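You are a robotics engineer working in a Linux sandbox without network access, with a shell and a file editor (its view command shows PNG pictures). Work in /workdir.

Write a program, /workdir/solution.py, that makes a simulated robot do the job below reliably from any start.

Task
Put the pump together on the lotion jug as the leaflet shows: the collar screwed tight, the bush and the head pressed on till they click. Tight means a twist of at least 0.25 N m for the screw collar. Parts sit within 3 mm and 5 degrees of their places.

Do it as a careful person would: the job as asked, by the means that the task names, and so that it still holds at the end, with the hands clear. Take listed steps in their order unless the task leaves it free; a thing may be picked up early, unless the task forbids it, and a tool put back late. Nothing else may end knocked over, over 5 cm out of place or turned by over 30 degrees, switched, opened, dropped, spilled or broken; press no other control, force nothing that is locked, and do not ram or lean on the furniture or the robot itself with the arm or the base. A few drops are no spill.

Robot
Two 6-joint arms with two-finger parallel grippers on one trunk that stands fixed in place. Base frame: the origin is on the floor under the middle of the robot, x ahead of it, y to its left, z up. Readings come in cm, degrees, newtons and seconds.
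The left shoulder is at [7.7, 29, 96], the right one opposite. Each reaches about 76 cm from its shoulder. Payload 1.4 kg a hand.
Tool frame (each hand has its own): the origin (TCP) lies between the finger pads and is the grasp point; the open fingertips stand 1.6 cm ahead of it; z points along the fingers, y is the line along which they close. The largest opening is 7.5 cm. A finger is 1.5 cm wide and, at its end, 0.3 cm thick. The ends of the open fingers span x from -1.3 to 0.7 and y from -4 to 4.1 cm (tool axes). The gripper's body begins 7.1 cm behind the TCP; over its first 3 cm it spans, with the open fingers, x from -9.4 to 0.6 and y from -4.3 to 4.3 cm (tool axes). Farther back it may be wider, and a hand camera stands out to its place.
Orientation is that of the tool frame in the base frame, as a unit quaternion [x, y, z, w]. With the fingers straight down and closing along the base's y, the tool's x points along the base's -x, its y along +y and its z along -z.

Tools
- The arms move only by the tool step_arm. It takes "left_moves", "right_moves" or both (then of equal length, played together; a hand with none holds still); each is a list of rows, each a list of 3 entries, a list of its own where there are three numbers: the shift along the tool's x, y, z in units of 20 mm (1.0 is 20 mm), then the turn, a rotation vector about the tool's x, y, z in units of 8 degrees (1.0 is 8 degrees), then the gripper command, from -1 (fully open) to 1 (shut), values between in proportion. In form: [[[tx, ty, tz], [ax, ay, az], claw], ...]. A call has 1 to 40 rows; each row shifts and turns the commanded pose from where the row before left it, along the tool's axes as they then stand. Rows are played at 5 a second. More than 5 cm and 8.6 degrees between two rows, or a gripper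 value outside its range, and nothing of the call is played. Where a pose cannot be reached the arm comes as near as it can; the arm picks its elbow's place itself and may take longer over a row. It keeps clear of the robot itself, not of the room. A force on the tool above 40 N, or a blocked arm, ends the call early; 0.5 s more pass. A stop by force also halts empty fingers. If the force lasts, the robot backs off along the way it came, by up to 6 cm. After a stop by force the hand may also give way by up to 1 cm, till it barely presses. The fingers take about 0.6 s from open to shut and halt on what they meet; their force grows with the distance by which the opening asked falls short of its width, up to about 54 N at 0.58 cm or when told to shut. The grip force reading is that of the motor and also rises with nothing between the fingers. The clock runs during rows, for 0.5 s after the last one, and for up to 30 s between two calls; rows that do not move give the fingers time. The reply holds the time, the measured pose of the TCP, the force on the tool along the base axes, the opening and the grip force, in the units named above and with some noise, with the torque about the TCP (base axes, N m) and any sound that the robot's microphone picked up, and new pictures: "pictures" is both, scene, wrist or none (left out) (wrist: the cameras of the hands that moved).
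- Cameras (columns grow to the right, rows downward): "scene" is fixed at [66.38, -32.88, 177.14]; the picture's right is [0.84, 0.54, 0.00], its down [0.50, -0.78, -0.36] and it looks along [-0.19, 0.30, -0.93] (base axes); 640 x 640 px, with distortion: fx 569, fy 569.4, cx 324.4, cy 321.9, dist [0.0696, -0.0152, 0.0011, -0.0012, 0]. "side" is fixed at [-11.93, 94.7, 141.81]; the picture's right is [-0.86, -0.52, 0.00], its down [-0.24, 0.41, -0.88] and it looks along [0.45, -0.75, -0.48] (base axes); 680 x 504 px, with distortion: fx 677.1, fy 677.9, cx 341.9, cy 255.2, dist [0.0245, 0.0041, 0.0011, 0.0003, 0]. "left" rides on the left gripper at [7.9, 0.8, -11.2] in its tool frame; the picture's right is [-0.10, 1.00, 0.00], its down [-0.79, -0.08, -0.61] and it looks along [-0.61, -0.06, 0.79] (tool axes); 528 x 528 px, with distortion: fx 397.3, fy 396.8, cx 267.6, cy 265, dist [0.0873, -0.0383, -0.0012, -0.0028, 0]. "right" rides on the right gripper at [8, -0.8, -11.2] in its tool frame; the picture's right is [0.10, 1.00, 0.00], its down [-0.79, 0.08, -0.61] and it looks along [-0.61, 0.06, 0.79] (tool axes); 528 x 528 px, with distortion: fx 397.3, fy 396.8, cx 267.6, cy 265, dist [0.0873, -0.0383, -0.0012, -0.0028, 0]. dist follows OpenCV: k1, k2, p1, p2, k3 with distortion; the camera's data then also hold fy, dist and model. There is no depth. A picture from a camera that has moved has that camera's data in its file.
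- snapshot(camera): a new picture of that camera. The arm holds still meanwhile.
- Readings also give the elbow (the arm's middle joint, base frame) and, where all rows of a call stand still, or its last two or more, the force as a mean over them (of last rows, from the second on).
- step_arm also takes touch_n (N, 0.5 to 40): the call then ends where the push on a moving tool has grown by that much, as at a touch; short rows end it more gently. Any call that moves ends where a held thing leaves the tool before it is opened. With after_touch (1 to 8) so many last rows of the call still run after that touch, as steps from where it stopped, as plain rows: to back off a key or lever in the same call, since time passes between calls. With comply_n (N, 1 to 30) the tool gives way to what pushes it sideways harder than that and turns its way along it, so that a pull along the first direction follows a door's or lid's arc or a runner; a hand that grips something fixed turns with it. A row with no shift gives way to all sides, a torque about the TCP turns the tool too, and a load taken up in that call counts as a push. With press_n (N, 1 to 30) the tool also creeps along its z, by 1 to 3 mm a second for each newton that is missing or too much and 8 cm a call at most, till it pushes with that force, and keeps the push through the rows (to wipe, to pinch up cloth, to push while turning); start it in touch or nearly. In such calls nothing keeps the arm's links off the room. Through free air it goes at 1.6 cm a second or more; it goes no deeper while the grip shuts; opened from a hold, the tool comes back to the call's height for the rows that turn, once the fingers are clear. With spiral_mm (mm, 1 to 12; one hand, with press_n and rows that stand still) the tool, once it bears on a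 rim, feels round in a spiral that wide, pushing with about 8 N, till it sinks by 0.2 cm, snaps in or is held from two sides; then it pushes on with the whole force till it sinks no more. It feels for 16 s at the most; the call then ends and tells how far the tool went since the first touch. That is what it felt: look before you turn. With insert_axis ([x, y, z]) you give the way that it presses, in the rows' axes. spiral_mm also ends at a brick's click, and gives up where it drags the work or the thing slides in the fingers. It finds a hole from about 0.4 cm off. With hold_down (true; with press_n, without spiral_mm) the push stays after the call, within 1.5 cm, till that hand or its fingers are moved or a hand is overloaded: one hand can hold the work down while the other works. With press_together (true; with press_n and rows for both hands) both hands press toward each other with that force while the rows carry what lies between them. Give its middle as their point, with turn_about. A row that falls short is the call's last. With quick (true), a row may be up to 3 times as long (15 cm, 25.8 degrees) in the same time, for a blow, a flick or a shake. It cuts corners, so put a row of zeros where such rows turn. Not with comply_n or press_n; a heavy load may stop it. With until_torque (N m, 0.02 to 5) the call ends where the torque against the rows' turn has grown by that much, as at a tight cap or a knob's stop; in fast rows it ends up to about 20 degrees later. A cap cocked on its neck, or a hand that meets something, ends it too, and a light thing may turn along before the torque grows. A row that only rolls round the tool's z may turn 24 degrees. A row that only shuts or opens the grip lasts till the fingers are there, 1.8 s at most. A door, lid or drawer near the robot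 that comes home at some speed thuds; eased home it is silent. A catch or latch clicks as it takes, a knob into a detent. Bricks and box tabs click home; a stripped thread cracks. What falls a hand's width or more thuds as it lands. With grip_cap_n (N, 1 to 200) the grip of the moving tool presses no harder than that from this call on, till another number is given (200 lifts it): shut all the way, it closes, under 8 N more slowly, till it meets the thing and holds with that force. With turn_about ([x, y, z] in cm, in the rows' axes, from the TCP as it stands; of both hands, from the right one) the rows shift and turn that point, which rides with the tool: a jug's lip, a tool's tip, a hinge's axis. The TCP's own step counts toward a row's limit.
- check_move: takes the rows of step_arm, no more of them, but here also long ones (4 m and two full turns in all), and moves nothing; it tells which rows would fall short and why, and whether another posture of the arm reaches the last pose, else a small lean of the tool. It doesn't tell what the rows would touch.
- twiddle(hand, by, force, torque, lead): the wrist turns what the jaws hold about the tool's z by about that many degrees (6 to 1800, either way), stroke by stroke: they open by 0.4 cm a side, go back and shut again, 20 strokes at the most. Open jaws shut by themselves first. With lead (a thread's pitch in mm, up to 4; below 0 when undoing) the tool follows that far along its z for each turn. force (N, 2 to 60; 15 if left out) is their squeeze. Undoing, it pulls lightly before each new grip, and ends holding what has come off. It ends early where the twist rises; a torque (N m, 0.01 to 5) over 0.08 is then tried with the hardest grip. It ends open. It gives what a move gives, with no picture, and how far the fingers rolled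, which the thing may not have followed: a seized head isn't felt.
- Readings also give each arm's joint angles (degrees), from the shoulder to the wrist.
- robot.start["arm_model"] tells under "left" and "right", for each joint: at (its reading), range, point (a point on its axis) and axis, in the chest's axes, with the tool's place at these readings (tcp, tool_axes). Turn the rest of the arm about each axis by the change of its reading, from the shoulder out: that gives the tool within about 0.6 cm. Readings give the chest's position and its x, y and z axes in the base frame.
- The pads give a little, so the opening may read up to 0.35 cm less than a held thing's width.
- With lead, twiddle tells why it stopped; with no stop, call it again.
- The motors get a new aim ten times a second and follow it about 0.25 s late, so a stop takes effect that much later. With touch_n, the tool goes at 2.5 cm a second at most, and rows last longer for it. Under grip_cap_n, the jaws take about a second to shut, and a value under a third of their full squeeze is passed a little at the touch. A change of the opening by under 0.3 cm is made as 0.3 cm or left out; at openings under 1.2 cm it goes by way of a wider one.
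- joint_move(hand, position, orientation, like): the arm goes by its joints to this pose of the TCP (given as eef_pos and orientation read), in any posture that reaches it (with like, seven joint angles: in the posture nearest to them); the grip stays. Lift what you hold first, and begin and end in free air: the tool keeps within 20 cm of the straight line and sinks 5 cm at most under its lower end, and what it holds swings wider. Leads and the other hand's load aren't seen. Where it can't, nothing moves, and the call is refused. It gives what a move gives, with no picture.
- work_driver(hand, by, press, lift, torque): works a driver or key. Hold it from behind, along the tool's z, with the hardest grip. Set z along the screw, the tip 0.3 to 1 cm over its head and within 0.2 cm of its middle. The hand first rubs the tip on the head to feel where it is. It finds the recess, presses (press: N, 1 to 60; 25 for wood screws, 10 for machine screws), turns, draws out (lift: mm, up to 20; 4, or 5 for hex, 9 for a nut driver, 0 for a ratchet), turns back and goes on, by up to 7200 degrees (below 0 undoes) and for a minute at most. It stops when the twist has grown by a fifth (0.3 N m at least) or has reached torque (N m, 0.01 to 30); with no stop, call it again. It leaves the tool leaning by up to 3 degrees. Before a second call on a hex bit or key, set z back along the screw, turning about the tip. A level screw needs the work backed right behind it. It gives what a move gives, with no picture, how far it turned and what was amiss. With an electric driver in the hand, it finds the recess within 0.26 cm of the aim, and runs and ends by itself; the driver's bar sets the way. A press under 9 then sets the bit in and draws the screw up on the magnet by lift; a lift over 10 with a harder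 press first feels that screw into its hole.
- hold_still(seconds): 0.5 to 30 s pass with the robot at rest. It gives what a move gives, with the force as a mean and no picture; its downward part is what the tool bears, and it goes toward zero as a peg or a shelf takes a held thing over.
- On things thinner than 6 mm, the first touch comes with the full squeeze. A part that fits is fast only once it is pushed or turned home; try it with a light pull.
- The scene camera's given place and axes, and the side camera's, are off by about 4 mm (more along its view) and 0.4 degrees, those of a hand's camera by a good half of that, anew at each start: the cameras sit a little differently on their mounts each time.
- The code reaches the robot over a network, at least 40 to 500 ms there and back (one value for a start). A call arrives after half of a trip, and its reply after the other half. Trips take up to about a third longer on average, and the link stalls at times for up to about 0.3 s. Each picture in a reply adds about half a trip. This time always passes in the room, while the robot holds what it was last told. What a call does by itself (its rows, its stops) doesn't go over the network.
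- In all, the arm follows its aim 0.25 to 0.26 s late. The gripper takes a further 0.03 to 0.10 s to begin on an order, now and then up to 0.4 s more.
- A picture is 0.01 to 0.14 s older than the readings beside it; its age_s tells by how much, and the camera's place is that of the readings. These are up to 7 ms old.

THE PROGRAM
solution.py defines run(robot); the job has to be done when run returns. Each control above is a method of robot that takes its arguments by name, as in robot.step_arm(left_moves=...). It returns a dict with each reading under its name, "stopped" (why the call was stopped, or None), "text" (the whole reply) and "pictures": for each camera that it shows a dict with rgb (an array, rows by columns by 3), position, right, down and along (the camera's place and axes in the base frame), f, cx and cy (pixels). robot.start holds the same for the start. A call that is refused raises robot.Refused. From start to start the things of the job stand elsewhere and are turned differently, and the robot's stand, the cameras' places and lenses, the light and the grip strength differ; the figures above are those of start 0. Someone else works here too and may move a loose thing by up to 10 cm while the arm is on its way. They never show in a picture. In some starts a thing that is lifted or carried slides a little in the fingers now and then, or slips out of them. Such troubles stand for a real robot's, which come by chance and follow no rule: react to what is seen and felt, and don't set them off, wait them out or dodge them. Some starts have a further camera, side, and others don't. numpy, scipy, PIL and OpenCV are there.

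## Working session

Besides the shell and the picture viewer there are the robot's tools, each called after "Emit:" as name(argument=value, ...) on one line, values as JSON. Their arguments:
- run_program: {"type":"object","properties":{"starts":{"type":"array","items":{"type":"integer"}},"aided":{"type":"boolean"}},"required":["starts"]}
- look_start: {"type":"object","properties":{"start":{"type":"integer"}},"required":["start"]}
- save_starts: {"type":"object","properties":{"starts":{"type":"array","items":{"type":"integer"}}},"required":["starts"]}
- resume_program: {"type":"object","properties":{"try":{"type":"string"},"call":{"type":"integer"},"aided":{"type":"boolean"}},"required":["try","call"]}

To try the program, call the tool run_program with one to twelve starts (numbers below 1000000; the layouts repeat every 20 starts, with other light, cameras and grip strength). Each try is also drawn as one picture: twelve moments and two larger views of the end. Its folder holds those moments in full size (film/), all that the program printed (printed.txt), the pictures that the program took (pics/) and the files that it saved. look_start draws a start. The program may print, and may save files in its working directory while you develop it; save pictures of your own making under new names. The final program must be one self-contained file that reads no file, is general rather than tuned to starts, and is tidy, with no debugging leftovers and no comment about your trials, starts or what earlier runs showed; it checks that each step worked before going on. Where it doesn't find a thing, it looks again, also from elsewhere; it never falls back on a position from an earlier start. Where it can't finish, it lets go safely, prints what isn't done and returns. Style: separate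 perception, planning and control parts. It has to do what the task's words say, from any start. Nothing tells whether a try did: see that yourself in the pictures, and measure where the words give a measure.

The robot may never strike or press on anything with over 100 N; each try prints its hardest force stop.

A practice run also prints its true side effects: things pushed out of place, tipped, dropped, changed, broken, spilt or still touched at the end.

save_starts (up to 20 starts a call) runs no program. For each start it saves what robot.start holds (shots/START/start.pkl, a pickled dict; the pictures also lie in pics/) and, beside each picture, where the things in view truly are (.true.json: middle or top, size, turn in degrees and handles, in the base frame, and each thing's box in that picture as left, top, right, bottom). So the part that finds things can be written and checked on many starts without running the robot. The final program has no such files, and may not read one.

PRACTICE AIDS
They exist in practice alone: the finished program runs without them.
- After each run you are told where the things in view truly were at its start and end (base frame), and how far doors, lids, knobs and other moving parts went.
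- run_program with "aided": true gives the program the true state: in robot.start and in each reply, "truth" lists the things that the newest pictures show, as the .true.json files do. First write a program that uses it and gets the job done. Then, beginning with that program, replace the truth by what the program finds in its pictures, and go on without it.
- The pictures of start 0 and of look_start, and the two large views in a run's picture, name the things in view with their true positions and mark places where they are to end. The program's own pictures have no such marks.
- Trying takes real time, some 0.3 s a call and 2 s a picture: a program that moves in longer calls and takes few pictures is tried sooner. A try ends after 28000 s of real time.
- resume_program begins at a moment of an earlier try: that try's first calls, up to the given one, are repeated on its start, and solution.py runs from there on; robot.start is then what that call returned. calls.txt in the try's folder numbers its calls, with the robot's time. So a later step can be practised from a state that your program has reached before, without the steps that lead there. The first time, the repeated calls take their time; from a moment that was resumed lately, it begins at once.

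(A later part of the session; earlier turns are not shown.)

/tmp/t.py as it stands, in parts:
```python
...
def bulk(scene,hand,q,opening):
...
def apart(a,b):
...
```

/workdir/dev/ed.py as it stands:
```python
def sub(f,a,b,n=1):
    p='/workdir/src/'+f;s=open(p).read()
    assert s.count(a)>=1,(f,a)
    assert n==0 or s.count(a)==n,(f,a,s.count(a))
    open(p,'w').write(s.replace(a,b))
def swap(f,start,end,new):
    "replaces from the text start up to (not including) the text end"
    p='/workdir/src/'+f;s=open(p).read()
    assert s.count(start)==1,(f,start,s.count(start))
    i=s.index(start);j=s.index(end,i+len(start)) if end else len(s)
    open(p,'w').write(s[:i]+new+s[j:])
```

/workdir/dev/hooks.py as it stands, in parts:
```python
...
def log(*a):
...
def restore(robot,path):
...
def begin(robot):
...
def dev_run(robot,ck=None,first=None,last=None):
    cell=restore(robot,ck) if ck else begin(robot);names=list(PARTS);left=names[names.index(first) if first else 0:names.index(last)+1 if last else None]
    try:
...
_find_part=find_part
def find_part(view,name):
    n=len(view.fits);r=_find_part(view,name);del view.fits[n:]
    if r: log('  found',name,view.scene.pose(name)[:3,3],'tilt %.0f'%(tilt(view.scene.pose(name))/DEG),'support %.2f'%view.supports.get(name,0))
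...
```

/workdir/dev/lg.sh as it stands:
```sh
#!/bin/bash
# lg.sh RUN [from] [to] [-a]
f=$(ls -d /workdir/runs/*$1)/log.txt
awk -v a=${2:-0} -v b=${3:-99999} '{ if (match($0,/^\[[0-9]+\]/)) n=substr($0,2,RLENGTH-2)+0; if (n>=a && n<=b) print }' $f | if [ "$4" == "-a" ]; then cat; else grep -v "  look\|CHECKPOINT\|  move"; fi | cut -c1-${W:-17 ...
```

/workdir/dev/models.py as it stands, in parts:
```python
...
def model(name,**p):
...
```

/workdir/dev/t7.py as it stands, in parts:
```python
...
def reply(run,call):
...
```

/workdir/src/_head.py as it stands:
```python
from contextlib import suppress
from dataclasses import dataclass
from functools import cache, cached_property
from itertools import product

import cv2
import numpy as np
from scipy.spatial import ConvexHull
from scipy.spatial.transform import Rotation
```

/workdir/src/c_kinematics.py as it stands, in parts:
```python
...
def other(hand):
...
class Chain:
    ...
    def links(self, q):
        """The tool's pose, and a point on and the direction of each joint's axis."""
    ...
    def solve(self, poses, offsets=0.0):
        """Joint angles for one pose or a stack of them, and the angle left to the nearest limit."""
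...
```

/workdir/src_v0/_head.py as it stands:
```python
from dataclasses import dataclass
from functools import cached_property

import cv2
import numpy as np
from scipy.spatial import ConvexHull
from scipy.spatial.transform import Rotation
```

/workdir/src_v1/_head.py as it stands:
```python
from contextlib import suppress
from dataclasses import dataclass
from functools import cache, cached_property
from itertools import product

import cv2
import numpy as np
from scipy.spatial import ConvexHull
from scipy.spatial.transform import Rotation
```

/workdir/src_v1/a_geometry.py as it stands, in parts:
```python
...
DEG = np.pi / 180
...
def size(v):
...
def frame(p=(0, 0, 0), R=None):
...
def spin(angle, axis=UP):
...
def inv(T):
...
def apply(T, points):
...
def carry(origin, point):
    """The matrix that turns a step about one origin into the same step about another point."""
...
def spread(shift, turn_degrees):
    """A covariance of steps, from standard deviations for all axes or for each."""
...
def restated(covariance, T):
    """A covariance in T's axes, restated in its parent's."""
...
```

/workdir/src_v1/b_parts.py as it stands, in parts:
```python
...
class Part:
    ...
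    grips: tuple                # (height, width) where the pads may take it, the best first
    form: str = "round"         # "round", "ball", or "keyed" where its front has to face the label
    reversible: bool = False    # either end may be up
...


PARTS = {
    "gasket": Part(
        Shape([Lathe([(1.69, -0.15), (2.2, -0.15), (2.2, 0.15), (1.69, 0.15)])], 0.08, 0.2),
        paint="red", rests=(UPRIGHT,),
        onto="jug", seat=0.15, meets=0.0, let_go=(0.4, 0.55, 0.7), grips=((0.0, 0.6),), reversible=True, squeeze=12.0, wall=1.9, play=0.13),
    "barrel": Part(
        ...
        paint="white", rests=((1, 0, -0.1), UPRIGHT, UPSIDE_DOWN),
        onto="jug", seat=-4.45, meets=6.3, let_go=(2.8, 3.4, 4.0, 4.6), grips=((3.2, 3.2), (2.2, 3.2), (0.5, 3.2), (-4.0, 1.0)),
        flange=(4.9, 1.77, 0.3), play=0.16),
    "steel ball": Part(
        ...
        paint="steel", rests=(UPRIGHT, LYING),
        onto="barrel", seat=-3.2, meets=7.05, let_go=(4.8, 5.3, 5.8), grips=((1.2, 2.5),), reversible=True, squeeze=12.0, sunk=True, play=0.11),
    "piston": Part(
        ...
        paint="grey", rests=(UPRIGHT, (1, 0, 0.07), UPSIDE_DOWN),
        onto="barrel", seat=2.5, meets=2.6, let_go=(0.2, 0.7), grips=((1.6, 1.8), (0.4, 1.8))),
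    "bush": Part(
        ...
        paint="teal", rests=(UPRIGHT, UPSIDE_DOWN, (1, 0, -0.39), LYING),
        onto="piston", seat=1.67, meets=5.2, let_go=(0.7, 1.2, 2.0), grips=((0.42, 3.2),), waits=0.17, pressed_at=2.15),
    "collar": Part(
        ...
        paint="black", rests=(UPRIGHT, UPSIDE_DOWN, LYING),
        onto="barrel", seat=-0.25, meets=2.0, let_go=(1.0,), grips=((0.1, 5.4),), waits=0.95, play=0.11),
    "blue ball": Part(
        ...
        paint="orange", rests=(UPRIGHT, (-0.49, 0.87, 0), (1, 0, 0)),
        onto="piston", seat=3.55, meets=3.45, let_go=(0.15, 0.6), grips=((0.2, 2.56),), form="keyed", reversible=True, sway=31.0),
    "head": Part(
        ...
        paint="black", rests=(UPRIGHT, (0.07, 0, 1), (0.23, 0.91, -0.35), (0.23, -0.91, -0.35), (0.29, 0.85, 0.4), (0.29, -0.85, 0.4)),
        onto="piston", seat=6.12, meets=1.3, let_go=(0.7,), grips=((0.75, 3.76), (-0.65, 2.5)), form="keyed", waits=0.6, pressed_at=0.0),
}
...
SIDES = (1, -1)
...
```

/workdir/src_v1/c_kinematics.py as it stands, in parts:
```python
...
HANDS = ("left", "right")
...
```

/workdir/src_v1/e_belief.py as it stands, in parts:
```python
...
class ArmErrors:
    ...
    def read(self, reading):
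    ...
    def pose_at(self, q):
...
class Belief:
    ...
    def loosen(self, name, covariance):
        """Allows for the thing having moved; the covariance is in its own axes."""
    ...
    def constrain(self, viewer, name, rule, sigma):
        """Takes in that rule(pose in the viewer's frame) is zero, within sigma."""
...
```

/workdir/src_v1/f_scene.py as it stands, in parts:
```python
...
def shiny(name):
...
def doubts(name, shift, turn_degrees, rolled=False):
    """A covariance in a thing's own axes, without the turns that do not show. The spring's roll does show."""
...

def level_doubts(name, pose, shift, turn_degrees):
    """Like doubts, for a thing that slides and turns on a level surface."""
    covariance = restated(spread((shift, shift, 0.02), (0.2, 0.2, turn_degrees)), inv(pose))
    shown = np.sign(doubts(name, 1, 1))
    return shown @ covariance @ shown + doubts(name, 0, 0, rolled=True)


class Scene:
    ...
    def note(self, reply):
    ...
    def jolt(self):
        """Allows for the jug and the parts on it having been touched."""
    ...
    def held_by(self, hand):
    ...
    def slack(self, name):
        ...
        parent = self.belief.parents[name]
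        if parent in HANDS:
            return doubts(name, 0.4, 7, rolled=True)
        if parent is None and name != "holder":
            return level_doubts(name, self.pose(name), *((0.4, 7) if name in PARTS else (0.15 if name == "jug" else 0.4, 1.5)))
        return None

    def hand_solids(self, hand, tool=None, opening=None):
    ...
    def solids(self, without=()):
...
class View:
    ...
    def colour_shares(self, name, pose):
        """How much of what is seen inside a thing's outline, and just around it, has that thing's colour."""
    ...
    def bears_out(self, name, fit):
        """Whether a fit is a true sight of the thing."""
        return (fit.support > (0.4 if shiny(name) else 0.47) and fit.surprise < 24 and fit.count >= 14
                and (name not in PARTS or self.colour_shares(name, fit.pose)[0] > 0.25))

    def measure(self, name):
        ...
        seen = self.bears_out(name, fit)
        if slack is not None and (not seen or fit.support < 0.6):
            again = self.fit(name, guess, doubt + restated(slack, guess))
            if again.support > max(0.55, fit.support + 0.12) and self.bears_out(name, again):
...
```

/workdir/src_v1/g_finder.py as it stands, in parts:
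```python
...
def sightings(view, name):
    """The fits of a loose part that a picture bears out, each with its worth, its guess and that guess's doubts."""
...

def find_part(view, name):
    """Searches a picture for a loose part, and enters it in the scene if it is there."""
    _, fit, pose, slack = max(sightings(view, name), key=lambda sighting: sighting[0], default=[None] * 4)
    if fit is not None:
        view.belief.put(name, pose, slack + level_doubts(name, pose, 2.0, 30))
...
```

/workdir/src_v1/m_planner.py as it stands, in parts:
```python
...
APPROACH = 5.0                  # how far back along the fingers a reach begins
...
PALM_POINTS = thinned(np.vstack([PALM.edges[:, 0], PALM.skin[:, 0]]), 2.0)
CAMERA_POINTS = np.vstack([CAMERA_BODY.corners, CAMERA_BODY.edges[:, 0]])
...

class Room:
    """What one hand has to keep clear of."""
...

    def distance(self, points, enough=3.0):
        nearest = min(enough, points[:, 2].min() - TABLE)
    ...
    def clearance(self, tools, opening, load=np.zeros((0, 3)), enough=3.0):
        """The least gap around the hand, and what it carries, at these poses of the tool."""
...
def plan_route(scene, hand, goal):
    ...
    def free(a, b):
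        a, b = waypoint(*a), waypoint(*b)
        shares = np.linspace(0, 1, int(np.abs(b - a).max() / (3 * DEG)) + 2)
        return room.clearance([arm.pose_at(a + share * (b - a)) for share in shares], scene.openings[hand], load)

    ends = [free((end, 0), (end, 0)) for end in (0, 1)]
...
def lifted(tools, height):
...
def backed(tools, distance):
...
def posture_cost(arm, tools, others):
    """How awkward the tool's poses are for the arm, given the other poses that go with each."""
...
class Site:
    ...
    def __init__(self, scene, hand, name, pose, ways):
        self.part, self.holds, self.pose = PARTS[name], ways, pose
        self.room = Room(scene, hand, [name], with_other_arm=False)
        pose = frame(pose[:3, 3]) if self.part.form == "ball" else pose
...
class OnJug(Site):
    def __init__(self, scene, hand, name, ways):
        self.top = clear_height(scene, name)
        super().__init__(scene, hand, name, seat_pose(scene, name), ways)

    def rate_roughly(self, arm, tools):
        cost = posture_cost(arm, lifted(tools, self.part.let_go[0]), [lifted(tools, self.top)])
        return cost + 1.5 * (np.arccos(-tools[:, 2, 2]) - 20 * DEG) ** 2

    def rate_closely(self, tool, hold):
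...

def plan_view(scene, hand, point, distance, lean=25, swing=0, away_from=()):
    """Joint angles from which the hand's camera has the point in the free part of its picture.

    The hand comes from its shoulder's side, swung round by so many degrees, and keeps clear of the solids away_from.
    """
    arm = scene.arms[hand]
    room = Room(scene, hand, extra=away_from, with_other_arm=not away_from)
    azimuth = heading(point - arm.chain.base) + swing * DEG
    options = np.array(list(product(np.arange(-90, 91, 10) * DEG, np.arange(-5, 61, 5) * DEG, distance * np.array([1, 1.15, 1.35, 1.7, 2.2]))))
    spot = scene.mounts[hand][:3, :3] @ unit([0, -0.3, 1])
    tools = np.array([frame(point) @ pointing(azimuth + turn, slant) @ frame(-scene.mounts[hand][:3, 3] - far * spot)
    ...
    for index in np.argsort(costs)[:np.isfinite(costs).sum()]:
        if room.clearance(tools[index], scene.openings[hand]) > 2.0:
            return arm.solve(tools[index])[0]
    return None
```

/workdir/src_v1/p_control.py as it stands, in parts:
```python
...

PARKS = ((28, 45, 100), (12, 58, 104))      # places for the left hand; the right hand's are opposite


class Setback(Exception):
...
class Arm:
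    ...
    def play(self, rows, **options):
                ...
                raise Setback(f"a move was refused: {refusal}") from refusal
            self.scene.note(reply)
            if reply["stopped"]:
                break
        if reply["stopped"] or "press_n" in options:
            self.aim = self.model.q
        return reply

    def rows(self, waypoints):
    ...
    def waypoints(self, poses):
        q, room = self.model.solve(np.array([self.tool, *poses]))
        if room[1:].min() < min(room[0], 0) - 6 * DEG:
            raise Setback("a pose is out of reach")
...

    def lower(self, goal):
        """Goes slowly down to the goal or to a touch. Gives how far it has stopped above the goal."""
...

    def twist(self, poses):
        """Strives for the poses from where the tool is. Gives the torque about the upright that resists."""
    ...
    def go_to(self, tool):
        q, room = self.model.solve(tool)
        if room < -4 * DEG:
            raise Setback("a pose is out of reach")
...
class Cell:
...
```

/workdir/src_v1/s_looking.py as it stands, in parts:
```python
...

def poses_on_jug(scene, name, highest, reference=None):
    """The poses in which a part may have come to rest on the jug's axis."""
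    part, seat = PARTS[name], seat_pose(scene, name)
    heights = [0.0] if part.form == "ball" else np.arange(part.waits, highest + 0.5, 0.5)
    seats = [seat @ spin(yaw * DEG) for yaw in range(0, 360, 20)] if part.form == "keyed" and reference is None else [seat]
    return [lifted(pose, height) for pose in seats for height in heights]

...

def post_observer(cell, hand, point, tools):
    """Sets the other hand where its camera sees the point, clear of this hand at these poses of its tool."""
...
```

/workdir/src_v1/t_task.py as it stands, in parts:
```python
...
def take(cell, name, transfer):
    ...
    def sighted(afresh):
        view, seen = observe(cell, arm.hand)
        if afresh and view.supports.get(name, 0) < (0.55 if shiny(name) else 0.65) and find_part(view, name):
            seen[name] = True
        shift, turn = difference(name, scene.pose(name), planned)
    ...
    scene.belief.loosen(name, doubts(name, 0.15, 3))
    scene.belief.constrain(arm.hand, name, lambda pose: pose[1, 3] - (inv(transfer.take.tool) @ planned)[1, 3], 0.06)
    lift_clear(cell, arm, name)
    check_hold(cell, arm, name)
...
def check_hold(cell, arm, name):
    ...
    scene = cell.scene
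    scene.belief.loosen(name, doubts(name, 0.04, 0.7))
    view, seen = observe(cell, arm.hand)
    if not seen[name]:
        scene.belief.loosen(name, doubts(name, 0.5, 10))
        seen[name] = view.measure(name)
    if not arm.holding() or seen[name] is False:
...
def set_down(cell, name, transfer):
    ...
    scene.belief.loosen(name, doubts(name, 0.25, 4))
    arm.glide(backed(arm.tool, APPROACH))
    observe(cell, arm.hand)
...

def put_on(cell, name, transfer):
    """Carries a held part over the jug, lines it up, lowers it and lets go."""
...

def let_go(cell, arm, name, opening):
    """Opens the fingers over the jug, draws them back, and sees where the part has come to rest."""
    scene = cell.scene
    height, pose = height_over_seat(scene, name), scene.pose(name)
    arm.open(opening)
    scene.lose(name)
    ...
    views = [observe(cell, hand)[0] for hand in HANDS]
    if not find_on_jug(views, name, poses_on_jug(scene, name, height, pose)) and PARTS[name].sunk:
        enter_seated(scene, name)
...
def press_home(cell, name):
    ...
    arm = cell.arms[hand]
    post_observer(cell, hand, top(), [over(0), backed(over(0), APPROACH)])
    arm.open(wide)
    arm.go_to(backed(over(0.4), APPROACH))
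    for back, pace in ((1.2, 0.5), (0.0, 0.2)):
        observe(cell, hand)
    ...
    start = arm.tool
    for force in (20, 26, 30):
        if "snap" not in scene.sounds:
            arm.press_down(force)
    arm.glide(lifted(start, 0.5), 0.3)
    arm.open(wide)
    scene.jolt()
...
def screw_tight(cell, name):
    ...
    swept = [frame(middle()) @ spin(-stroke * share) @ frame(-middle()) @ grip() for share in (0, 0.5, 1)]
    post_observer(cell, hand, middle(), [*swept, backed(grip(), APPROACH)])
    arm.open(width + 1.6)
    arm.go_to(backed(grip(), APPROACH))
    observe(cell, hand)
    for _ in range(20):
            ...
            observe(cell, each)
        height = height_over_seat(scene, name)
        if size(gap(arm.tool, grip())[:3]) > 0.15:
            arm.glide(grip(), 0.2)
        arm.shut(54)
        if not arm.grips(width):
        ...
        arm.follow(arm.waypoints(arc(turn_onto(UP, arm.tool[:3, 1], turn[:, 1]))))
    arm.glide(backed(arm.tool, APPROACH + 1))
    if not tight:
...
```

```bash
cd /workdir && cat > /tmp/e.py <<'EOF'
exec(open('/workdir/dev/ed.py').read())
# ---- planner: arm against arm
swap('m_planner.py','class Room:','    def distance(self, points','''def bulk(scene, hand, q, opening):
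    """Balls, as rows of x, y, z and radius, that cover an arm as the robot does in keeping its arms apart."""
    tool, joints, _ = scene.arms[hand].chain.links(q)
    limbs = [(*point, 6.0) for a, b in zip(joints[1:3], joints[2:4]) for point in np.linspace(a, b, 5)[1:]]
    half = opening / 2
    balls = np.array([(-0.3, half, 0, 1.6), (-2, half + 0.5, -3.2, 2.8), (-4.4, 2, -8, 5.8)])
    balls = np.vstack([balls, balls * [1, -1, 1, 1], (-4.4, 0, -14, 5), (*scene.mounts[hand][:3, 3], 3.5)])
    balls[:, :3] = apply(tool, balls[:, :3])
    return np.vstack([limbs, (*joints[4], 6.5), balls])


class Room:
    """What one hand has to keep clear of: the things, and the other arm as it is or as it is going to be."""

    def __init__(self, scene, hand, without=(), other_bulk=None):
        self.scene, self.hand, self.other_bulk = scene, hand, other_bulk
        if other_bulk is None:
            self.other_bulk = bulk(scene, other(hand), scene.arms[other(hand)].q, scene.openings[other(hand)])
        self.solids = [(solid, inv(pose), apply(pose, solid.centre))
                       for shape, pose in scene.solids([*without, scene.held_by(hand)]) for solid in shape.solids]
        self.body = np.vstack([PALM_POINTS, apply(scene.mounts[hand], CAMERA_POINTS)])

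    def arm_gap(self, q):
        mine, others = bulk(self.scene, self.hand, q, self.scene.openings[self.hand]), self.other_bulk
        return float((np.linalg.norm(mine[:, None, :3] - others[:, :3], axis=2) - mine[:, 3:] - others[:, 3]).min())

''')
sub('m_planner.py','''        shares = np.linspace(0, 1, int(np.abs(b - a).max() / (3 * DEG)) + 2)
        return room.clearance([arm.pose_at(a + share * (b - a)) for share in shares], scene.openings[hand], load)
''','''        way = np.linspace(a, b, int(np.abs(b - a).max() / (3 * DEG)) + 2)
        return min(room.clearance(list(map(arm.pose_at, way)), scene.openings[hand], load), *map(room.arm_gap, way))
''')
sub('m_planner.py',', with_other_arm=False)',')',2)
sub('m_planner.py','''        self.top = clear_height(scene, name)
''','''        self.top, self.side = clear_height(scene, name), SIDES[HANDS.index(hand)]
''')
sub('m_planner.py','''        cost = posture_cost(arm, lifted(tools, self.part.let_go[0]), [lifted(tools, self.top)])
        return cost + 1.5 * (np.arccos(-tools[:, 2, 2]) - 20 * DEG) ** 2
''','''        low = lifted(tools, self.part.let_go[0])
        cost = posture_cost(arm, low, [lifted(tools, self.top), backed(low, APPROACH)])
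        crossing = np.maximum(self.side * tools[:, 1, 2], 0)
        return cost + 1.5 * (np.arccos(-tools[:, 2, 2]) - 20 * DEG) ** 2 + 12 * crossing ** 2
''')
sub('m_planner.py','swing=0, away_from=()):','swing=0, other_bulk=None):')
sub('m_planner.py','''    The hand comes from its shoulder's side, swung round by so many degrees, and keeps clear of the solids away_from.
    """
    arm = scene.arms[hand]
    room = Room(scene, hand, extra=away_from, with_other_arm=not away_from)
''','''    The hand comes from its shoulder's side, swung round by so many degrees.
    """
    arm, room = scene.arms[hand], Room(scene, hand, other_bulk=other_bulk)
''')
sub('m_planner.py','''    options = np.array(list(product(np.arange(-90, 91, 10) * DEG, np.arange(-5, 61, 5) * DEG, distance * np.array([1, 1.15, 1.35, 1.7, 2.2]))))
''','''    options = np.array(list(product(range(-90, 91, 10), range(-5, 61, 5), (1, 1.15, 1.35, 1.7, 2.2)))) * [DEG, DEG, distance]
''')
sub('m_planner.py','''        if room.clearance(tools[index], scene.openings[hand]) > 2.0:
            return arm.solve(tools[index])[0]
''','''        q = arm.solve(tools[index])[0]
        if room.arm_gap(q) > 1.8 and room.clearance(tools[index], scene.openings[hand]) > 2.0:
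            return q
''')

# ---- control
sub('p_control.py','''            self.scene.note(reply)
            if reply["stopped"]:
                break
''','''            self.scene.note(reply)
            if "hand out of reach" in reply["text"]:
                self.aim = self.model.q
                raise Setback("the arm has fallen short of a pose")
            if reply["stopped"]:
                break
''')
sub('p_control.py','min(room[0], 0) - 6 * DEG','min(room[0], 0) - 2 * DEG')
sub('p_control.py','if room < -4 * DEG:','if room < -2 * DEG:')
swap('p_control.py','    def lower(self, goal):','    def twist(','''    def back_off(self, distance=APPROACH):
        """Draws the hand back along its fingers, as far as the arm can."""
        poses = np.array([self.tool, *self.line(backed(self.tool, distance), 0.5)])
        room = self.model.solve(poses)[1]
        poses = poses[np.cumsum(room < min(room[0], 0) - DEG) == 0]
        self.follow(self.waypoints(poses))

    def lower(self, goal):
        """Goes slowly down toward the goal. Tells whether a touch has stopped it."""
        return bool(self.trace(self.line(goal, 0.2), touch_n=10)["stopped"])

    def ease(self, shift):
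        """Shifts the aim, and keeps whatever strain there is on the arm."""
        aim = self.model.chain.pose(self.aim)
        self.aim = self.model.chain.solve(frame(shift) @ aim)[0]
        self.play([[(aim[:3, :3].T @ shift / 2).tolist(), [0.0] * 3, self.claw]] + self.still(2))

    def press_down(self, force):
        self.play(self.still(10), press_n=force, insert_axis=(-self.tool[2, :3]).tolist())

    def press_till_click(self):
        """Presses straight down, harder each time, and then takes the push off."""
        for force in (24, 28, 30):
            if "snap" not in self.scene.sounds:
                self.press_down(force)
        self.press_down(1)

''')

# ---- looking
swap('s_looking.py','def post_observer(',None,'''def take_stations(cell, hand, tools, point):
    """Brings a hand to the first of the poses, and the other to where it sees the point, clear of all of them."""
    scene, arm = cell.scene, cell.arms[hand]
    cell.park(other(hand))
    arm.go_to(tools[0])
    busy = np.vstack([bulk(scene, hand, q, arm.opening + 1) for q in arm.model.solve(np.array(tools))[0]])
    goal = plan_view(scene, other(hand), point, 17, other_bulk=busy)
    if goal is not None:
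        cell.arms[other(hand)].travel(goal)
''')
sub('s_looking.py','def poses_on_jug(scene, name, highest, reference=None):','def poses_on_jug(scene, name, highest, turns=range(0, 360, 20)):')
sub('s_looking.py','''    seats = [seat @ spin(yaw * DEG) for yaw in range(0, 360, 20)] if part.form == "keyed" and reference is None else [seat]
''','''    seats = [seat @ spin(yaw * DEG) for yaw in yaws] if part.form == "keyed" else [seat]
''')
sub('s_looking.py','highest, turns=range','highest, yaws=range')
sub('s_looking.py','heights = [0.0] if part.form == "ball" else np.arange(part.waits, highest + 0.5, 0.5)',
    'heights = [0.0] if part.form == "ball" else {0.0, *np.arange(part.waits, highest + 0.5, 0.5)}')

# ---- task
sub('t_task.py','arm.glide(backed(arm.tool, APPROACH))','arm.back_off()',0)
sub('t_task.py','arm.glide(backed(arm.tool, APPROACH + 1))','arm.back_off(APPROACH + 1)')
sub('t_task.py','''    scene.belief.constrain(arm.hand, name, lambda pose: pose[1, 3] - (inv(transfer.take.tool) @ planned)[1, 3], 0.06)
''','''    meant = inv(transfer.take.tool) @ planned
    scene.belief.constrain(arm.hand, name, lambda pose: (pose - meant)[1, 2:], (9 if PARTS[name].wall or PARTS[name].form == "ball" else DEG, 0.06))
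''')
sub('t_task.py','''        scene.belief.loosen(name, doubts(name, 0.5, 10))
''','''        scene.belief.loosen(name, 2 * scene.slack(name))
''')
sub('t_task.py','''    scene.belief.loosen(name, doubts(name, 0.04, 0.7))
''','''    scene.belief.loosen(name, scene.slack(name) / 100 + doubts(name, 0.02, 0.3))
''')
swap('t_task.py','def put_on(','def let_go(','''def bring_down(cell, arm, name, height):
    """Lowers a part that is lined up. Where it binds, the hand eases it toward the middle."""
    scene = cell.scene
    touched = arm.lower(tool_for(scene, name, lifted(seat_pose(scene, name), height), arm.tool))
    for _ in range(3):
        log("down", touched, miss(scene, name), height_over_seat(scene, name) - height)  #dev
        if touched or height_over_seat(scene, name) < height + 0.6:
            break
        arm.ease(0.6 * np.clip(miss(scene, name), -0.3, 0.3))
    scene.jolt()
    check_hold(cell, arm, name)
    log("down at", height_over_seat(scene, name))  #dev
    if height_over_seat(scene, name) > PARTS[name].safe:
        raise Setback(f"the {name} met something on its way down")


def put_on(cell, name, transfer):
    """Carries a held part over the jug, lines it up, lowers it and lets go."""
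    scene, arm, part, leave = cell.scene, cell.arms[transfer.hand], PARTS[name], transfer.leave
    last = max(part.meets + 0.35, leave.height)
    high, low = (tool_for(scene, name, lifted(seat_pose(scene, name), height), leave.tool)
                 for height in (max(clear_height(scene, name), last + 1.5), leave.height))
    take_stations(cell, arm.hand, [high, low, backed(low, APPROACH)], mouth(scene, name))
    scene.belief.loosen(name, scene.slack(name) / 12)
    check_hold(cell, arm, name)
    observe(cell, other(arm.hand))
    line_up(cell, arm, name, last)
    if last > leave.height:
        bring_down(cell, arm, name, max(leave.height, part.waits - 0.15))
    if leave.height < part.waits:
        arm.shut(FIRMEST)
        arm.press_till_click()
    let_go(cell, arm, name, leave.opening)


''')
sub('t_task.py','''    height, pose = height_over_seat(scene, name), scene.pose(name)
''','''    height = height_over_seat(scene, name)
''')
sub('t_task.py','poses_on_jug(scene, name, height, pose))','poses_on_jug(scene, name, height, yaws=[0]))')
sub('t_task.py','''    post_observer(cell, hand, top(), [over(0), backed(over(0), APPROACH)])
    arm.open(wide)
    arm.go_to(backed(over(0.4), APPROACH))
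''','''    arm.open(wide)
    take_stations(cell, hand, [backed(over(0.4), APPROACH), over(0)], top())
''')
sub('t_task.py','''    for force in (20, 26, 30):
        if "snap" not in scene.sounds:
            arm.press_down(force)
    arm.glide(lifted(start, 0.5), 0.3)
''','''    arm.press_till_click()
    arm.glide(lifted(start, 0.5), 0.3)
''')
sub('t_task.py','''    post_observer(cell, hand, middle(), [*swept, backed(grip(), APPROACH)])
    arm.open(width + 1.6)
    arm.go_to(backed(grip(), APPROACH))
''','''    arm.open(width + 1.6)
    take_stations(cell, hand, [backed(grip(), APPROACH), *swept], middle())
''')
sub('t_task.py','arm.shut(54)','arm.shut(FIRMEST)')
sub('p_control.py','''# places for the left hand; the right hand's are opposite
''','''# places for the left hand; the right hand's are opposite
FIRMEST = 54.0                              # N of grip
''')
sub('t_task.py','''        if afresh and view.supports.get(name, 0) < (0.55 if shiny(name) else 0.65) and find_part(view, name):
''','''        support = view.supports.get(name, 0)
        if afresh and support < (0.55 if shiny(name) else 0.65) and find_part(view, name, beat=support + 0.08):
''')

# ---- finder, scene
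sub('g_finder.py','''def find_part(view, name):
    """Searches a picture for a loose part, and enters it in the scene if it is there."""
    _, fit, pose, slack = max(sightings(view, name), key=lambda sighting: sighting[0], default=[None] * 4)
''','''def find_part(view, name, beat=0.0):
    """Searches a picture for a loose part, and enters it in the scene if a fit beats the support given."""
    better = [sighting for sighting in sightings(view, name) if sighting[1].support > beat]
    _, fit, pose, slack = max(better, key=lambda sighting: sighting[0], default=[None] * 4)
''')
sub('f_scene.py','''        if parent in HANDS:
            return doubts(name, 0.4, 7, rolled=True)
''','''        if parent in HANDS:
            held, spins = self.belief.poses[name], doubts(name, 0, (0, 0, 5), rolled=True)
            lever = carry(np.zeros(3), held[:3, 3])
            between_pads = lever @ spread((0.4, 0.05, 0.4), (1.2, 7, 1.2)) @ lever.T
            return shown(name, restated(between_pads, inv(held))) + spins
''')
sub('f_scene.py','''def level_doubts(name, pose, shift, turn_degrees):
    """Like doubts, for a thing that slides and turns on a level surface."""
    covariance = restated(spread((shift, shift, 0.02), (0.2, 0.2, turn_degrees)), inv(pose))
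    shown = np.sign(doubts(name, 1, 1))
    return shown @ covariance @ shown + doubts(name, 0, 0, rolled=True)
''','''def shown(name, covariance):
    mask = np.sign(doubts(name, 1, 1))
    return mask @ covariance @ mask


def level_doubts(name, pose, shift, turn_degrees):
    """Like doubts, for a thing that slides and turns on a level surface."""
    covariance = restated(spread((shift, shift, 0.02), (0.2, 0.2, turn_degrees)), inv(pose))
    return shown(name, covariance) + doubts(name, 0, 0, rolled=True)
''')
sub('f_scene.py','''        if slack is not None and (not seen or fit.support < 0.6):
''','''        onlooker = name == self.scene.held_by(other(self.source))
        if slack is not None and not onlooker and (not seen or fit.support < 0.6):
''')
sub('f_scene.py','''        return (fit.support > (0.4 if shiny(name) else 0.47) and fit.surprise < 24 and fit.count >= 14
                and (name not in PARTS or self.colour_shares(name, fit.pose)[0] > 0.25))
''','''        beyond_doubt = name not in PARTS or fit.support > 0.68 and fit.count > 100
        return (fit.support > (0.4 if shiny(name) else 0.47) and fit.surprise < 24 and fit.count >= 14
                and (beyond_doubt or self.colour_shares(name, fit.pose)[0] > 0.25))
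''')

# ---- parts
sub('b_parts.py','''    form: str = "round" ''','''    safe: float = None          # height above its seat from which it can only slide home, where it has to be lowered
    form: str = "round" ''')
sub('b_parts.py','seat=-4.45, meets=6.3,','seat=-4.45, meets=6.05, safe=5.75,')
sub('b_parts.py','flange=(4.9, 1.77, 0.3), play=0.16)','flange=(4.9, 1.77, 0.3), play=0.12)')
sub('b_parts.py','meets=7.05,','meets=7.05, safe=6.3,')
sub('b_parts.py','meets=2.6,','meets=2.6, safe=1.8,')
sub('b_parts.py','meets=5.2,','meets=5.2, safe=4.3,')
sub('b_parts.py','meets=2.0,','meets=2.0, safe=1.5,')
sub('b_parts.py','meets=3.45,','meets=3.45, safe=2.5,')
sub('b_parts.py','meets=1.3, let_go=(0.7,)','meets=1.3, safe=1.1, let_go=(0.0,)')
EOF
python /tmp/e.py && sed -i 's/def find_part(view,name):/def find_part(view,name,**k):/; s/r=_find_part(view,name)/r=_find_part(view,name,**k)/' dev/hooks.py && (OMP_NUM_THREADS=1 python dev/t6.py 0,1,2,3,4,5,6,7,8,9 > /tmp/a.txt 2>&1 & OMP_NUM_THREADS=1 python dev/t6.py 10,11,12,13,14,15,16,17,18,19 > /tmp/b.txt 2>&1; wait; cat /tmp/a.txt /tmp/b.txt | cut -c1-520)
```

```text
0 barrel RELAY OnTable l 4.8 4/26>24/26 h0.0 w3.2 to [40. 42.] tilt 84 then OnJug l 2.7 24/4>-40/80 h3.4 w3.2 (4s) | press r20 | screw r15 | clip RELAY OnTable r 4.1 -41/30>-70/30 h0.0 w2.6 to [ 38. -23.] tilt 0 then OnJug r 1.1 80/30>0/30 h0.1 w2.6 (1s)
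1 press r25 | screw r20 | head RELAY OnTable r 2.4 -21/0>79/0 h0.0 w3.8 to [ 43. -24.] tilt 0 then OnJug r 0.7 -41/30>43/30 h0.0 w3.8 (2s)
2 barrel OnJug l 3.8 -59/16>-0/80 h3.4 w3.2 (0s) | bush RELAY OnTable r 3.3 88/20>42/41 h0.0 w3.2 to [36. 17.] tilt 69 then OnJug l 0.9 42/19>-40/50 h0.7 w3.2 (5s) | press l10 | screw l10
3 barrel RELAY OnTable l 6.6 -7/41>54/11 h0.0 w0.3 to [44. 28.] tilt 84 then OnJug l 2.7 -36/44>79/40 h4.0 w3.2 (6s) | press r20 | screw r20
4 press l20 | screw l15 | head RELAY OnTable r 2.6 102/10>-38/10 h0.0 w3.8 to [ 43. -24.] tilt 0 then OnJug r 0.4 22/30>31/30 h0.0 w3.8 (2s)
5 barrel RELAY OnTable l 7.0 -104/26>18/25 h0.0 w0.3 to [61. 15.] tilt 84 then OnJug l 2.6 -72/44>70/40 h4.0 w3.2 (4s) | press l10 | screw l10 | clip RELAY OnTable r 2.9 5/0>100/0 h0.0 w2.6 to [ 40. -17.] tilt 0 then OnJug l 0.8 -80/30>0/30 h0.1 w2.6 (2s)
6 press r15 | screw r10
7 press r15 | screw r10
8 barrel NONE (2s) | press r25 | screw r30 | head RELAY OnTable r 3.4 -21/40>49/40 h0.0 w3.8 to [ 49. -29.] tilt 0 then OnJug r 0.8 -56/30>30/30 h0.0 w3.8 (2s)
9 barrel RELAY OnTable l 5.4 7/16>-12/16 h0.0 w3.2 to [40. 11.] tilt 84 then OnJug l 2.8 -12/4>-31/80 h3.4 w3.2 (5s) | press r20 | screw r15
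10 barrel OnJug l 4.1 -30/0>-0/90 h4.0 w3.2 (0s) | press r10 | screw r10
11 barrel OnJug l 4.1 -53/43>89/40 h4.0 w3.2 (0s) | spring RELAY OnTable l 4.0 16/10>85/10 h0.0 w2.5 to [52. 28.] tilt 90 then OnJug l 1.6 -95/30>-31/60 h4.8 w2.5 (4s) | press r30 | screw r30 | blue ball OnJug r 3.7 -10/30>30/40 h1.7 w1.2 (0s) | clip RELAY OnTable r 7.8 53/50>-30/50 h0.0 w2.6 to [ 44. -23.] tilt 0 then OnJug r 1.0 0/40>-1/40 h0.1 w2.6 (1s) | head RELAY OnTable r 2.5 64/0>-22/0 h0.0 w3.8 to [ 49. -24.] tilt 0 then OnJug r 0.6 23/40>-1/40 h0.0 w3.8 (2s)
12 barrel OnJug l 3.6 -26/6>-10/90 h4.0 w3.2 (0s) | press r15 | screw r10 | clip RELAY OnTable r 3.1 -25/10>85/10 h0.0 w2.6 to [ 38. -26.] tilt 0 then OnJug r 0.8 -50/20>30/20 h0.1 w2.6 (1s)
13 barrel OnJug l 3.9 34/11>-70/80 h3.4 w3.2 (0s) | press l10 | screw l10
14 barrel OnJug l 5.7 38/20>-0/90 h3.4 w3.2 (1s) | press r15 | screw r10
15 barrel RELAY OnTable l 5.7 32/38>-36/46 h0.0 w3.2 to [51. 45.] tilt 84 then OnJug l 3.1 -35/11>-40/80 h3.4 w3.2 (2s) | press r15 | screw r10 | head RELAY OnTable r 2.8 -27/30>-49/30 h0.0 w3.8 to [ 47. -24.] tilt 0 then OnJug r 0.5 86/20>0/20 h0.0 w3.8 (2s)
16 barrel RELAY OnTable l 5.1 32/19>24/26 h0.0 w3.2 to [38. 45.] tilt 84 then OnJug l 3.0 24/4>-70/80 h3.4 w3.2 (3s) | piston RELAY OnTable l 4.3 -5/26>47/26 h0.0 w1.8 to [42. 25.] tilt 94 then OnJug l 1.9 47/24>-40/70 h0.2 w1.8 (2s) | press r15 | screw r10
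17 press l15 | screw l10
18 barrel RELAY OnTable l 5.2 37/5>-84/6 h0.0 w3.2 to [42. 33.] tilt 84 then OnJug l 3.0 96/4>-40/80 h3.4 w3.2 (3s) | press r20 | screw r15 | clip RELAY OnTable r 4.1 -9/40>30/40 h0.0 w2.6 to [ 43. -32.] tilt 0 then OnJug r 1.3 -90/30>30/30 h0.1 w2.6 (1s)
19 barrel RELAY OnTable l 6.6 -43/32>42/6 h0.0 w0.3 to [44. 36.] tilt 84 then OnJug l 2.8 -48/4>-40/80 h3.4 w3.2 (5s) | steel ball NONE (1s) | press r20 | screw r15
```

```bash
cd /workdir && python - <<'EOF'
s=open('dev/hooks.py').read()
s=s.replace('''    cell=restore(robot,ck) if ck else begin(robot);''','''    if ck and robot.start['time']>0:
        def far(c):
            st=pickle.load(open('/workdir/runs/%s/ck/%s.pkl'%tuple(c.split(':')[:2]),'rb'))
            return sum(size(st['arms'][h][1][:3,3]-robot.start[h+'_eef_pos']) for h in HANDS)
        c=min(ck.split(','),key=far).split(':');ck='/workdir/runs/%s/ck/%s.pkl'%tuple(c[:2]);first=c[2].replace('_',' ');last=c[3].replace('_',' ') if len(c)>3 else last
    else: ck=None
    cell=restore(robot,ck) if ck else begin(robot);''')
open('dev/hooks.py','w').write(s)
EOF
python build.py dev "ck='020_start0:488:head,020_start4:451:head,020_start1:57:barrel:barrel,020_start6:52:barrel:barrel'"
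```

```text
2645 lines
```

Emit:
resume_program(try="020_start1", call=57, aided=true)

```text
start 1: the program ran to its end; ended at 201 s after 36 calls; force stops 0; side effects: none; picture: runs/021_start1/film.png
truly, at the start (base frame, cm): neck gasket middle [45.5, 12.4, 75.7], turned -81.0 degrees; pump barrel middle [38.0, 27.2, 76.5], turned 72.0 degrees; steel ball middle [51.3, 31.7, 75.5], turned -58.0 degrees; pump spring middle [58.5, 29.9, 77.0], turned 47.0 degrees; pump piston middle [51.4, 8.1, 78.3], turned 15.0 degrees; blue ball middle [56.3, -46.8, 75.4], turned -99.0 degrees; lock clip middle [55.4, -37.9, 75.8], turned 166.0 degrees; guide bush middle [56.7, -30.4, 75.7], turned 63.0 degrees; screw collar middle [62.0, -24.9, 75.8], turned -103.0 degrees; pump head middle [45.5, -39.9, 76.2], turned 84.0 degrees; parts board middle [57.1, -37.4, 75.0], turned -104.0 degrees; parts board middle [51.3, 20.4, 76.1], turned -81.0 degrees
truly, at the end (base frame, cm): neck gasket middle [52.5, -7.9, 86.8], turned -40.0 degrees; pump barrel middle [52.4, -8.0, 82.2], turned 50.0 degrees; steel ball middle [51.3, 31.7, 75.5], turned -58.0 degrees; pump spring middle [58.5, 29.9, 77.0], turned 47.0 degrees; pump piston middle [54.5, 3.6, 75.1], turned 168.0 degrees; blue ball middle [56.3, -46.8, 75.4], turned -99.0 degrees; lock clip middle [55.4, -37.9, 75.8], turned 166.0 degrees; guide bush middle [56.7, -30.4, 75.7], turned 63.0 degrees; screw collar middle [62.0, -24.9, 75.8], turned -103.0 degrees; pump head middle [45.5, -39.9, 76.2], turned 84.0 degrees; parts board middle [57.1, -37.4, 75.0], turned -104.0 degrees; parts board middle [51.3, 20.4, 76.1], turned -81.0 degrees
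```

Emit:
resume_program(try="020_start6", call=52, aided=true)

```text
start 6: the program ran to its end; ended at 194 s after 22 calls; force stops 0; side effects: none; picture: runs/022_start6/film.png
truly, at the start (base frame, cm): neck gasket middle [36.0, 24.0, 75.7], turned -97.0 degrees; pump barrel middle [44.1, 28.6, 76.5], turned 105.0 degrees; steel ball middle [54.5, 27.8, 75.5], turned 71.0 degrees; pump spring middle [36.0, 29.4, 77.0], turned -79.0 degrees; pump piston middle [52.3, 18.9, 78.3], turned -106.0 degrees; blue ball middle [37.2, -40.5, 75.4], turned -159.0 degrees; lock clip middle [46.2, -31.6, 75.8], turned 147.0 degrees; guide bush middle [40.6, -20.0, 75.3], turned 119.0 degrees; screw collar middle [50.0, -19.8, 75.8], turned -69.0 degrees; pump head middle [54.7, -28.1, 76.2], turned -88.0 degrees; lotion jug middle [42.5, -3.0, 80.9], turned -90.0 degrees; jug holder middle [42.5, -3.0, 75.5], turned -90.0 degrees; parts board middle [48.3, -33.3, 75.0], turned -86.0 degrees; parts board middle [43.8, 30.1, 76.1], turned -97.0 degrees
truly, at the end (base frame, cm): neck gasket middle [42.6, -2.9, 86.8], turned 137.0 degrees; pump barrel middle [42.6, -3.0, 82.2], turned 43.0 degrees; steel ball middle [54.5, 27.8, 75.5], turned 71.0 degrees; pump spring middle [36.0, 29.5, 77.0], turned -79.0 degrees; pump piston middle [52.3, 18.9, 78.3], turned -106.0 degrees; blue ball middle [37.2, -40.5, 75.4], turned -159.0 degrees; lock clip middle [46.2, -31.6, 75.8], turned 147.0 degrees; guide bush middle [40.6, -20.0, 75.3], turned 119.0 degrees; screw collar middle [50.0, -19.8, 75.8], turned -69.0 degrees; pump head middle [54.7, -28.1, 76.2], turned -88.0 degrees; parts board middle [43.8, 30.1, 76.1], turned -97.0 degrees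; parts board middle [48.3, -33.3, 75.0], turned -86.0 degrees
```

Emit:
resume_program(try="020_start0", call=488, aided=true)

```text
start 0: the program ran to its end; ended at 1016 s after 25 calls; force stops 0; side effects: none; picture: runs/023_start0/film.png
truly, at the start (base frame, cm): neck gasket middle [40.5, 14.1, 75.7], turned -87.0 degrees; pump barrel middle [53.3, 12.4, 76.5], turned 94.0 degrees; steel ball middle [49.6, 34.1, 75.5], turned -85.0 degrees; pump spring middle [34.6, 32.7, 77.0], turned -92.0 degrees; pump piston middle [44.9, 29.1, 78.3], turned 63.0 degrees; blue ball middle [36.7, -37.3, 75.4], turned -35.0 degrees; lock clip middle [62.8, -36.6, 75.0], turned 19.0 degrees; guide bush middle [47.0, -24.0, 75.7], turned 98.0 degrees; screw collar middle [53.6, -18.5, 75.9], turned 55.0 degrees; pump head middle [43.3, -40.1, 76.2], turned -123.0 degrees; parts board middle [47.0, 21.5, 76.1], turned -87.0 degrees; lotion jug middle [47.5, -3.0, 80.9], turned -90.0 degrees; jug holder middle [47.5, -3.0, 75.5], turned -90.0 degrees; parts board middle [45.4, -29.6, 75.0], turned -83.0 degrees
truly, at the end (base frame, cm): neck gasket middle [47.5, -3.0, 86.7], turned -70.0 degrees; pump barrel middle [47.5, -2.9, 82.1], turned 112.0 degrees; steel ball middle [47.5, -2.9, 81.2], turned -144.0 degrees; pump spring middle [47.6, -2.9, 83.4], turned -142.0 degrees; pump piston middle [47.5, -2.9, 89.1], turned 17.0 degrees; lock clip middle [48.3, -3.0, 90.2], turned -93.0 degrees; guide bush middle [47.5, -2.9, 88.3], turned 114.0 degrees; screw collar middle [47.5, -3.0, 86.3], turned -114.0 degrees; pump head middle [45.7, -2.9, 92.6], turned -93.0 degrees; parts board middle [45.4, -29.6, 75.0], turned -83.0 degrees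; parts board middle [47.0, 21.5, 76.1], turned -87.0 degrees
```

```bash
cd /workdir && for r in 021_start1 022_start6 023_start0; do echo == $r; W=190 dev/lg.sh $r | grep -v "found"; done; grep "TRUTH" runs/020_start1/log.txt | head -12 | cut -c1-120;  grep "press_n\|'right_moves': 3," runs/023_start0/replies.txt | sed 's/| left_[^|]*//g; s/| chest.*//; s/| right_joint[^|]*//; s/| right_elbow[^|]*//; s/, .insert_axis[^}]*//' | cut -c1-330
```

```text
== 021_start1
[57] barrel OnJug l 2.4 ->-41/80 h4.6 w3.2
[65] miss [0.44 0.39 0.  ] turn 0.85 height -0.03
[69] miss [0.24 0.27 0.  ] turn 0.28 height 0.21
[74] miss [0.16 0.23 0.  ] turn 0.35 height -0.03
[78] miss [-0.07 -0.04  0.  ] turn 0.47 height 0.19
[79] down False [-0.55  0.28  0.  ] 1.28
[80] down False [-0.27  0.21  0.  ] 1.07
[81] down False [-0.14  0.08  0.  ] 0.95
[84] down at 5.70
[89]   on jug barrel True ['0.70/223 0.71/224 0.18/236 0.71/224 0.18/237 0.06/224 0.06/225 0.06/227 0.06/236 0.07/237 0.06/242 0.13/266', '0.57/257 0.66/274 0.19/293 0.63/275 0.23/283 0.20/2
[89] rests barrel height 0.26 miss [-0.08  0.08  0.  ] turn 1.30
[89]    TRUTH barrel [52.4, -8.0, 82.2] tilt 0 yaw 50.00 @ 89 belief-true [ 0.33 -0.01  0.22]
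[93] END DONE real 77 cpu 7 sim 200.60
== 022_start6
[52] barrel OnJug l 2.5 ->-70/80 h4.0 w3.2
[60] miss [-0.12  0.01  0.  ] turn 0.17 height -0.11
[64] miss [-0.07 -0.03  0.  ] turn 0.07 height -0.21
[65] down False [ 0.01 -0.    0.  ] -0.11
[66] down at 3.89
[70]   on jug barrel True ['0.86/153 0.85/153 0.18/212 0.86/111 0.28/203 0.16/214 0.26/210 0.22/200 0.21/190', '0.81/278 0.80/278 0.22/298 0.81/285 0.24/291 0.24/291 0.24/296 0.12/302 0.12/3
[70] rests barrel height -0.02 miss [-0.07  0.04  0.  ] turn 1.26
[70]    TRUTH barrel [42.6, -3.0, 82.2] tilt 0 yaw 43.00 @ 70 belief-true [ 0.07  0.5  -0.08]
[74] END DONE real 63 cpu 4 sim 193.40
== 023_start0
[488] head OnJug r 0.7 ->-3/20 h0.0 w3.8
[496] miss [-0.12 -0.19  0.  ] turn 0.45 height 0.07
[500] miss [0.09 0.06 0.  ] turn 0.30 height -0.25
[501] down False [-0.06 -0.04  0.  ] 0.43
[502] down at 0.95
[504] SOUND snap
[509]   on jug head True ['0.76/265', '0.75/281']
[509] rests head height -0.06 miss [0.03 0.   0.  ] turn 1.22
[509]    TRUTH head [45.7, -2.9, 92.6] tilt 1 yaw -93.00 @ 509 belief-true [-0.45  0.07  0.03]
[513] END DONE real 438 cpu 5 sim 1016.00
[17]    TRUTH gasket [45.5, 12.4, 75.7] tilt 0 yaw -81.00 @ 17 belief-true [ 0.   -0.03  0.06]
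[17]    TRUTH steel ball [51.3, 31.7, 75.5] tilt 0 yaw -58.00 @ 17 belief-true [ 0.05 -0.01 -0.  ]
[17]    TRUTH spring [58.5, 29.9, 77.0] tilt 0 yaw 47.00 @ 17 belief-true [-0.03 -0.03  0.05]
[17]    TRUTH bush [56.7, -30.4, 75.7] tilt 0 yaw 63.00 @ 17 belief-true [ 0.05  0.08 -0.  ]
[17]    TRUTH collar [62.0, -24.9, 75.8] tilt 16 yaw -103.00 @ 17 belief-true [0.06 0.07 0.04]
[17]    TRUTH clip [55.4, -37.9, 75.8] tilt 0 yaw 166.00 @ 17 belief-true [ 0.04  0.1  -0.02]
[17]    TRUTH head [45.5, -39.9, 76.2] tilt 0 yaw 84.00 @ 17 belief-true [0.04 0.03 0.01]
[42]    TRUTH gasket [52.5, -8.1, 86.8] tilt 0 yaw -43.00 @ 42 belief-true [ 0.07  0.12 -0.05]
[504] step_arm {'right_moves': 10, 'pictures': 'none', 'press_n': 24} time: 995.5 | right_eef_pos: [47.31, -2.67, 93.04] | right_orientation: [0.019, 0.982, 0.02, 0.188] | right_force: [-5.1, -1.4, 23.8] | right_mean force: [-1.7, -0.73, 17.0] | right_ft_torque: [-0.15, 0.18, 0.01] | right_grip_width: 3.66 | right_grasp_force: 5
[505] step_arm {'right_moves': 10, 'pictures': 'none', 'press_n': 1} time: 998.1 | right_eef_pos: [47.37, -2.7, 93.4] | right_orientation: [0.018, 0.983, 0.016, 0.181] | right_force: [0.4, 1.2, 6.2] | right_mean force: [-3.5, -2.27, 5.83] | right_ft_torque: [-0.05, 0.01, 0.0] | right_grip_width: 3.66 | right_grasp_force: 52.9 | 
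[506] step_arm {'right_moves': 3, 'pictures': 'none'} time: 1000.3 | right_eef_pos: [47.38, -2.66, 93.51] | right_orientation: [0.018, 0.983, 0.016, 0.181] | right_force: [-0.5, -0.6, 0.2] | right_mean force: [-0.5, -0.27, 0.05] | right_ft_torque: [0.04, 0.0, 0.0] | right_grip_width: 4.74 | right_grasp_force: 0.0 | right joints 
[511] step_arm {'right_moves': 3, 'pictures': 'none'} time: 1006.8 | right_eef_pos: [45.61, -2.45, 97.92] | right_orientation: [0.017, 0.983, 0.018, 0.18] | right_force: [1.2, -0.1, -1.5] | right_mean force: [0.32, -0.04, -1.26] | right_ft_torque: [0.05, -0.04, 0.0] | right_grip_width: 4.74 | right_grasp_force: 0.1 | right joint
```

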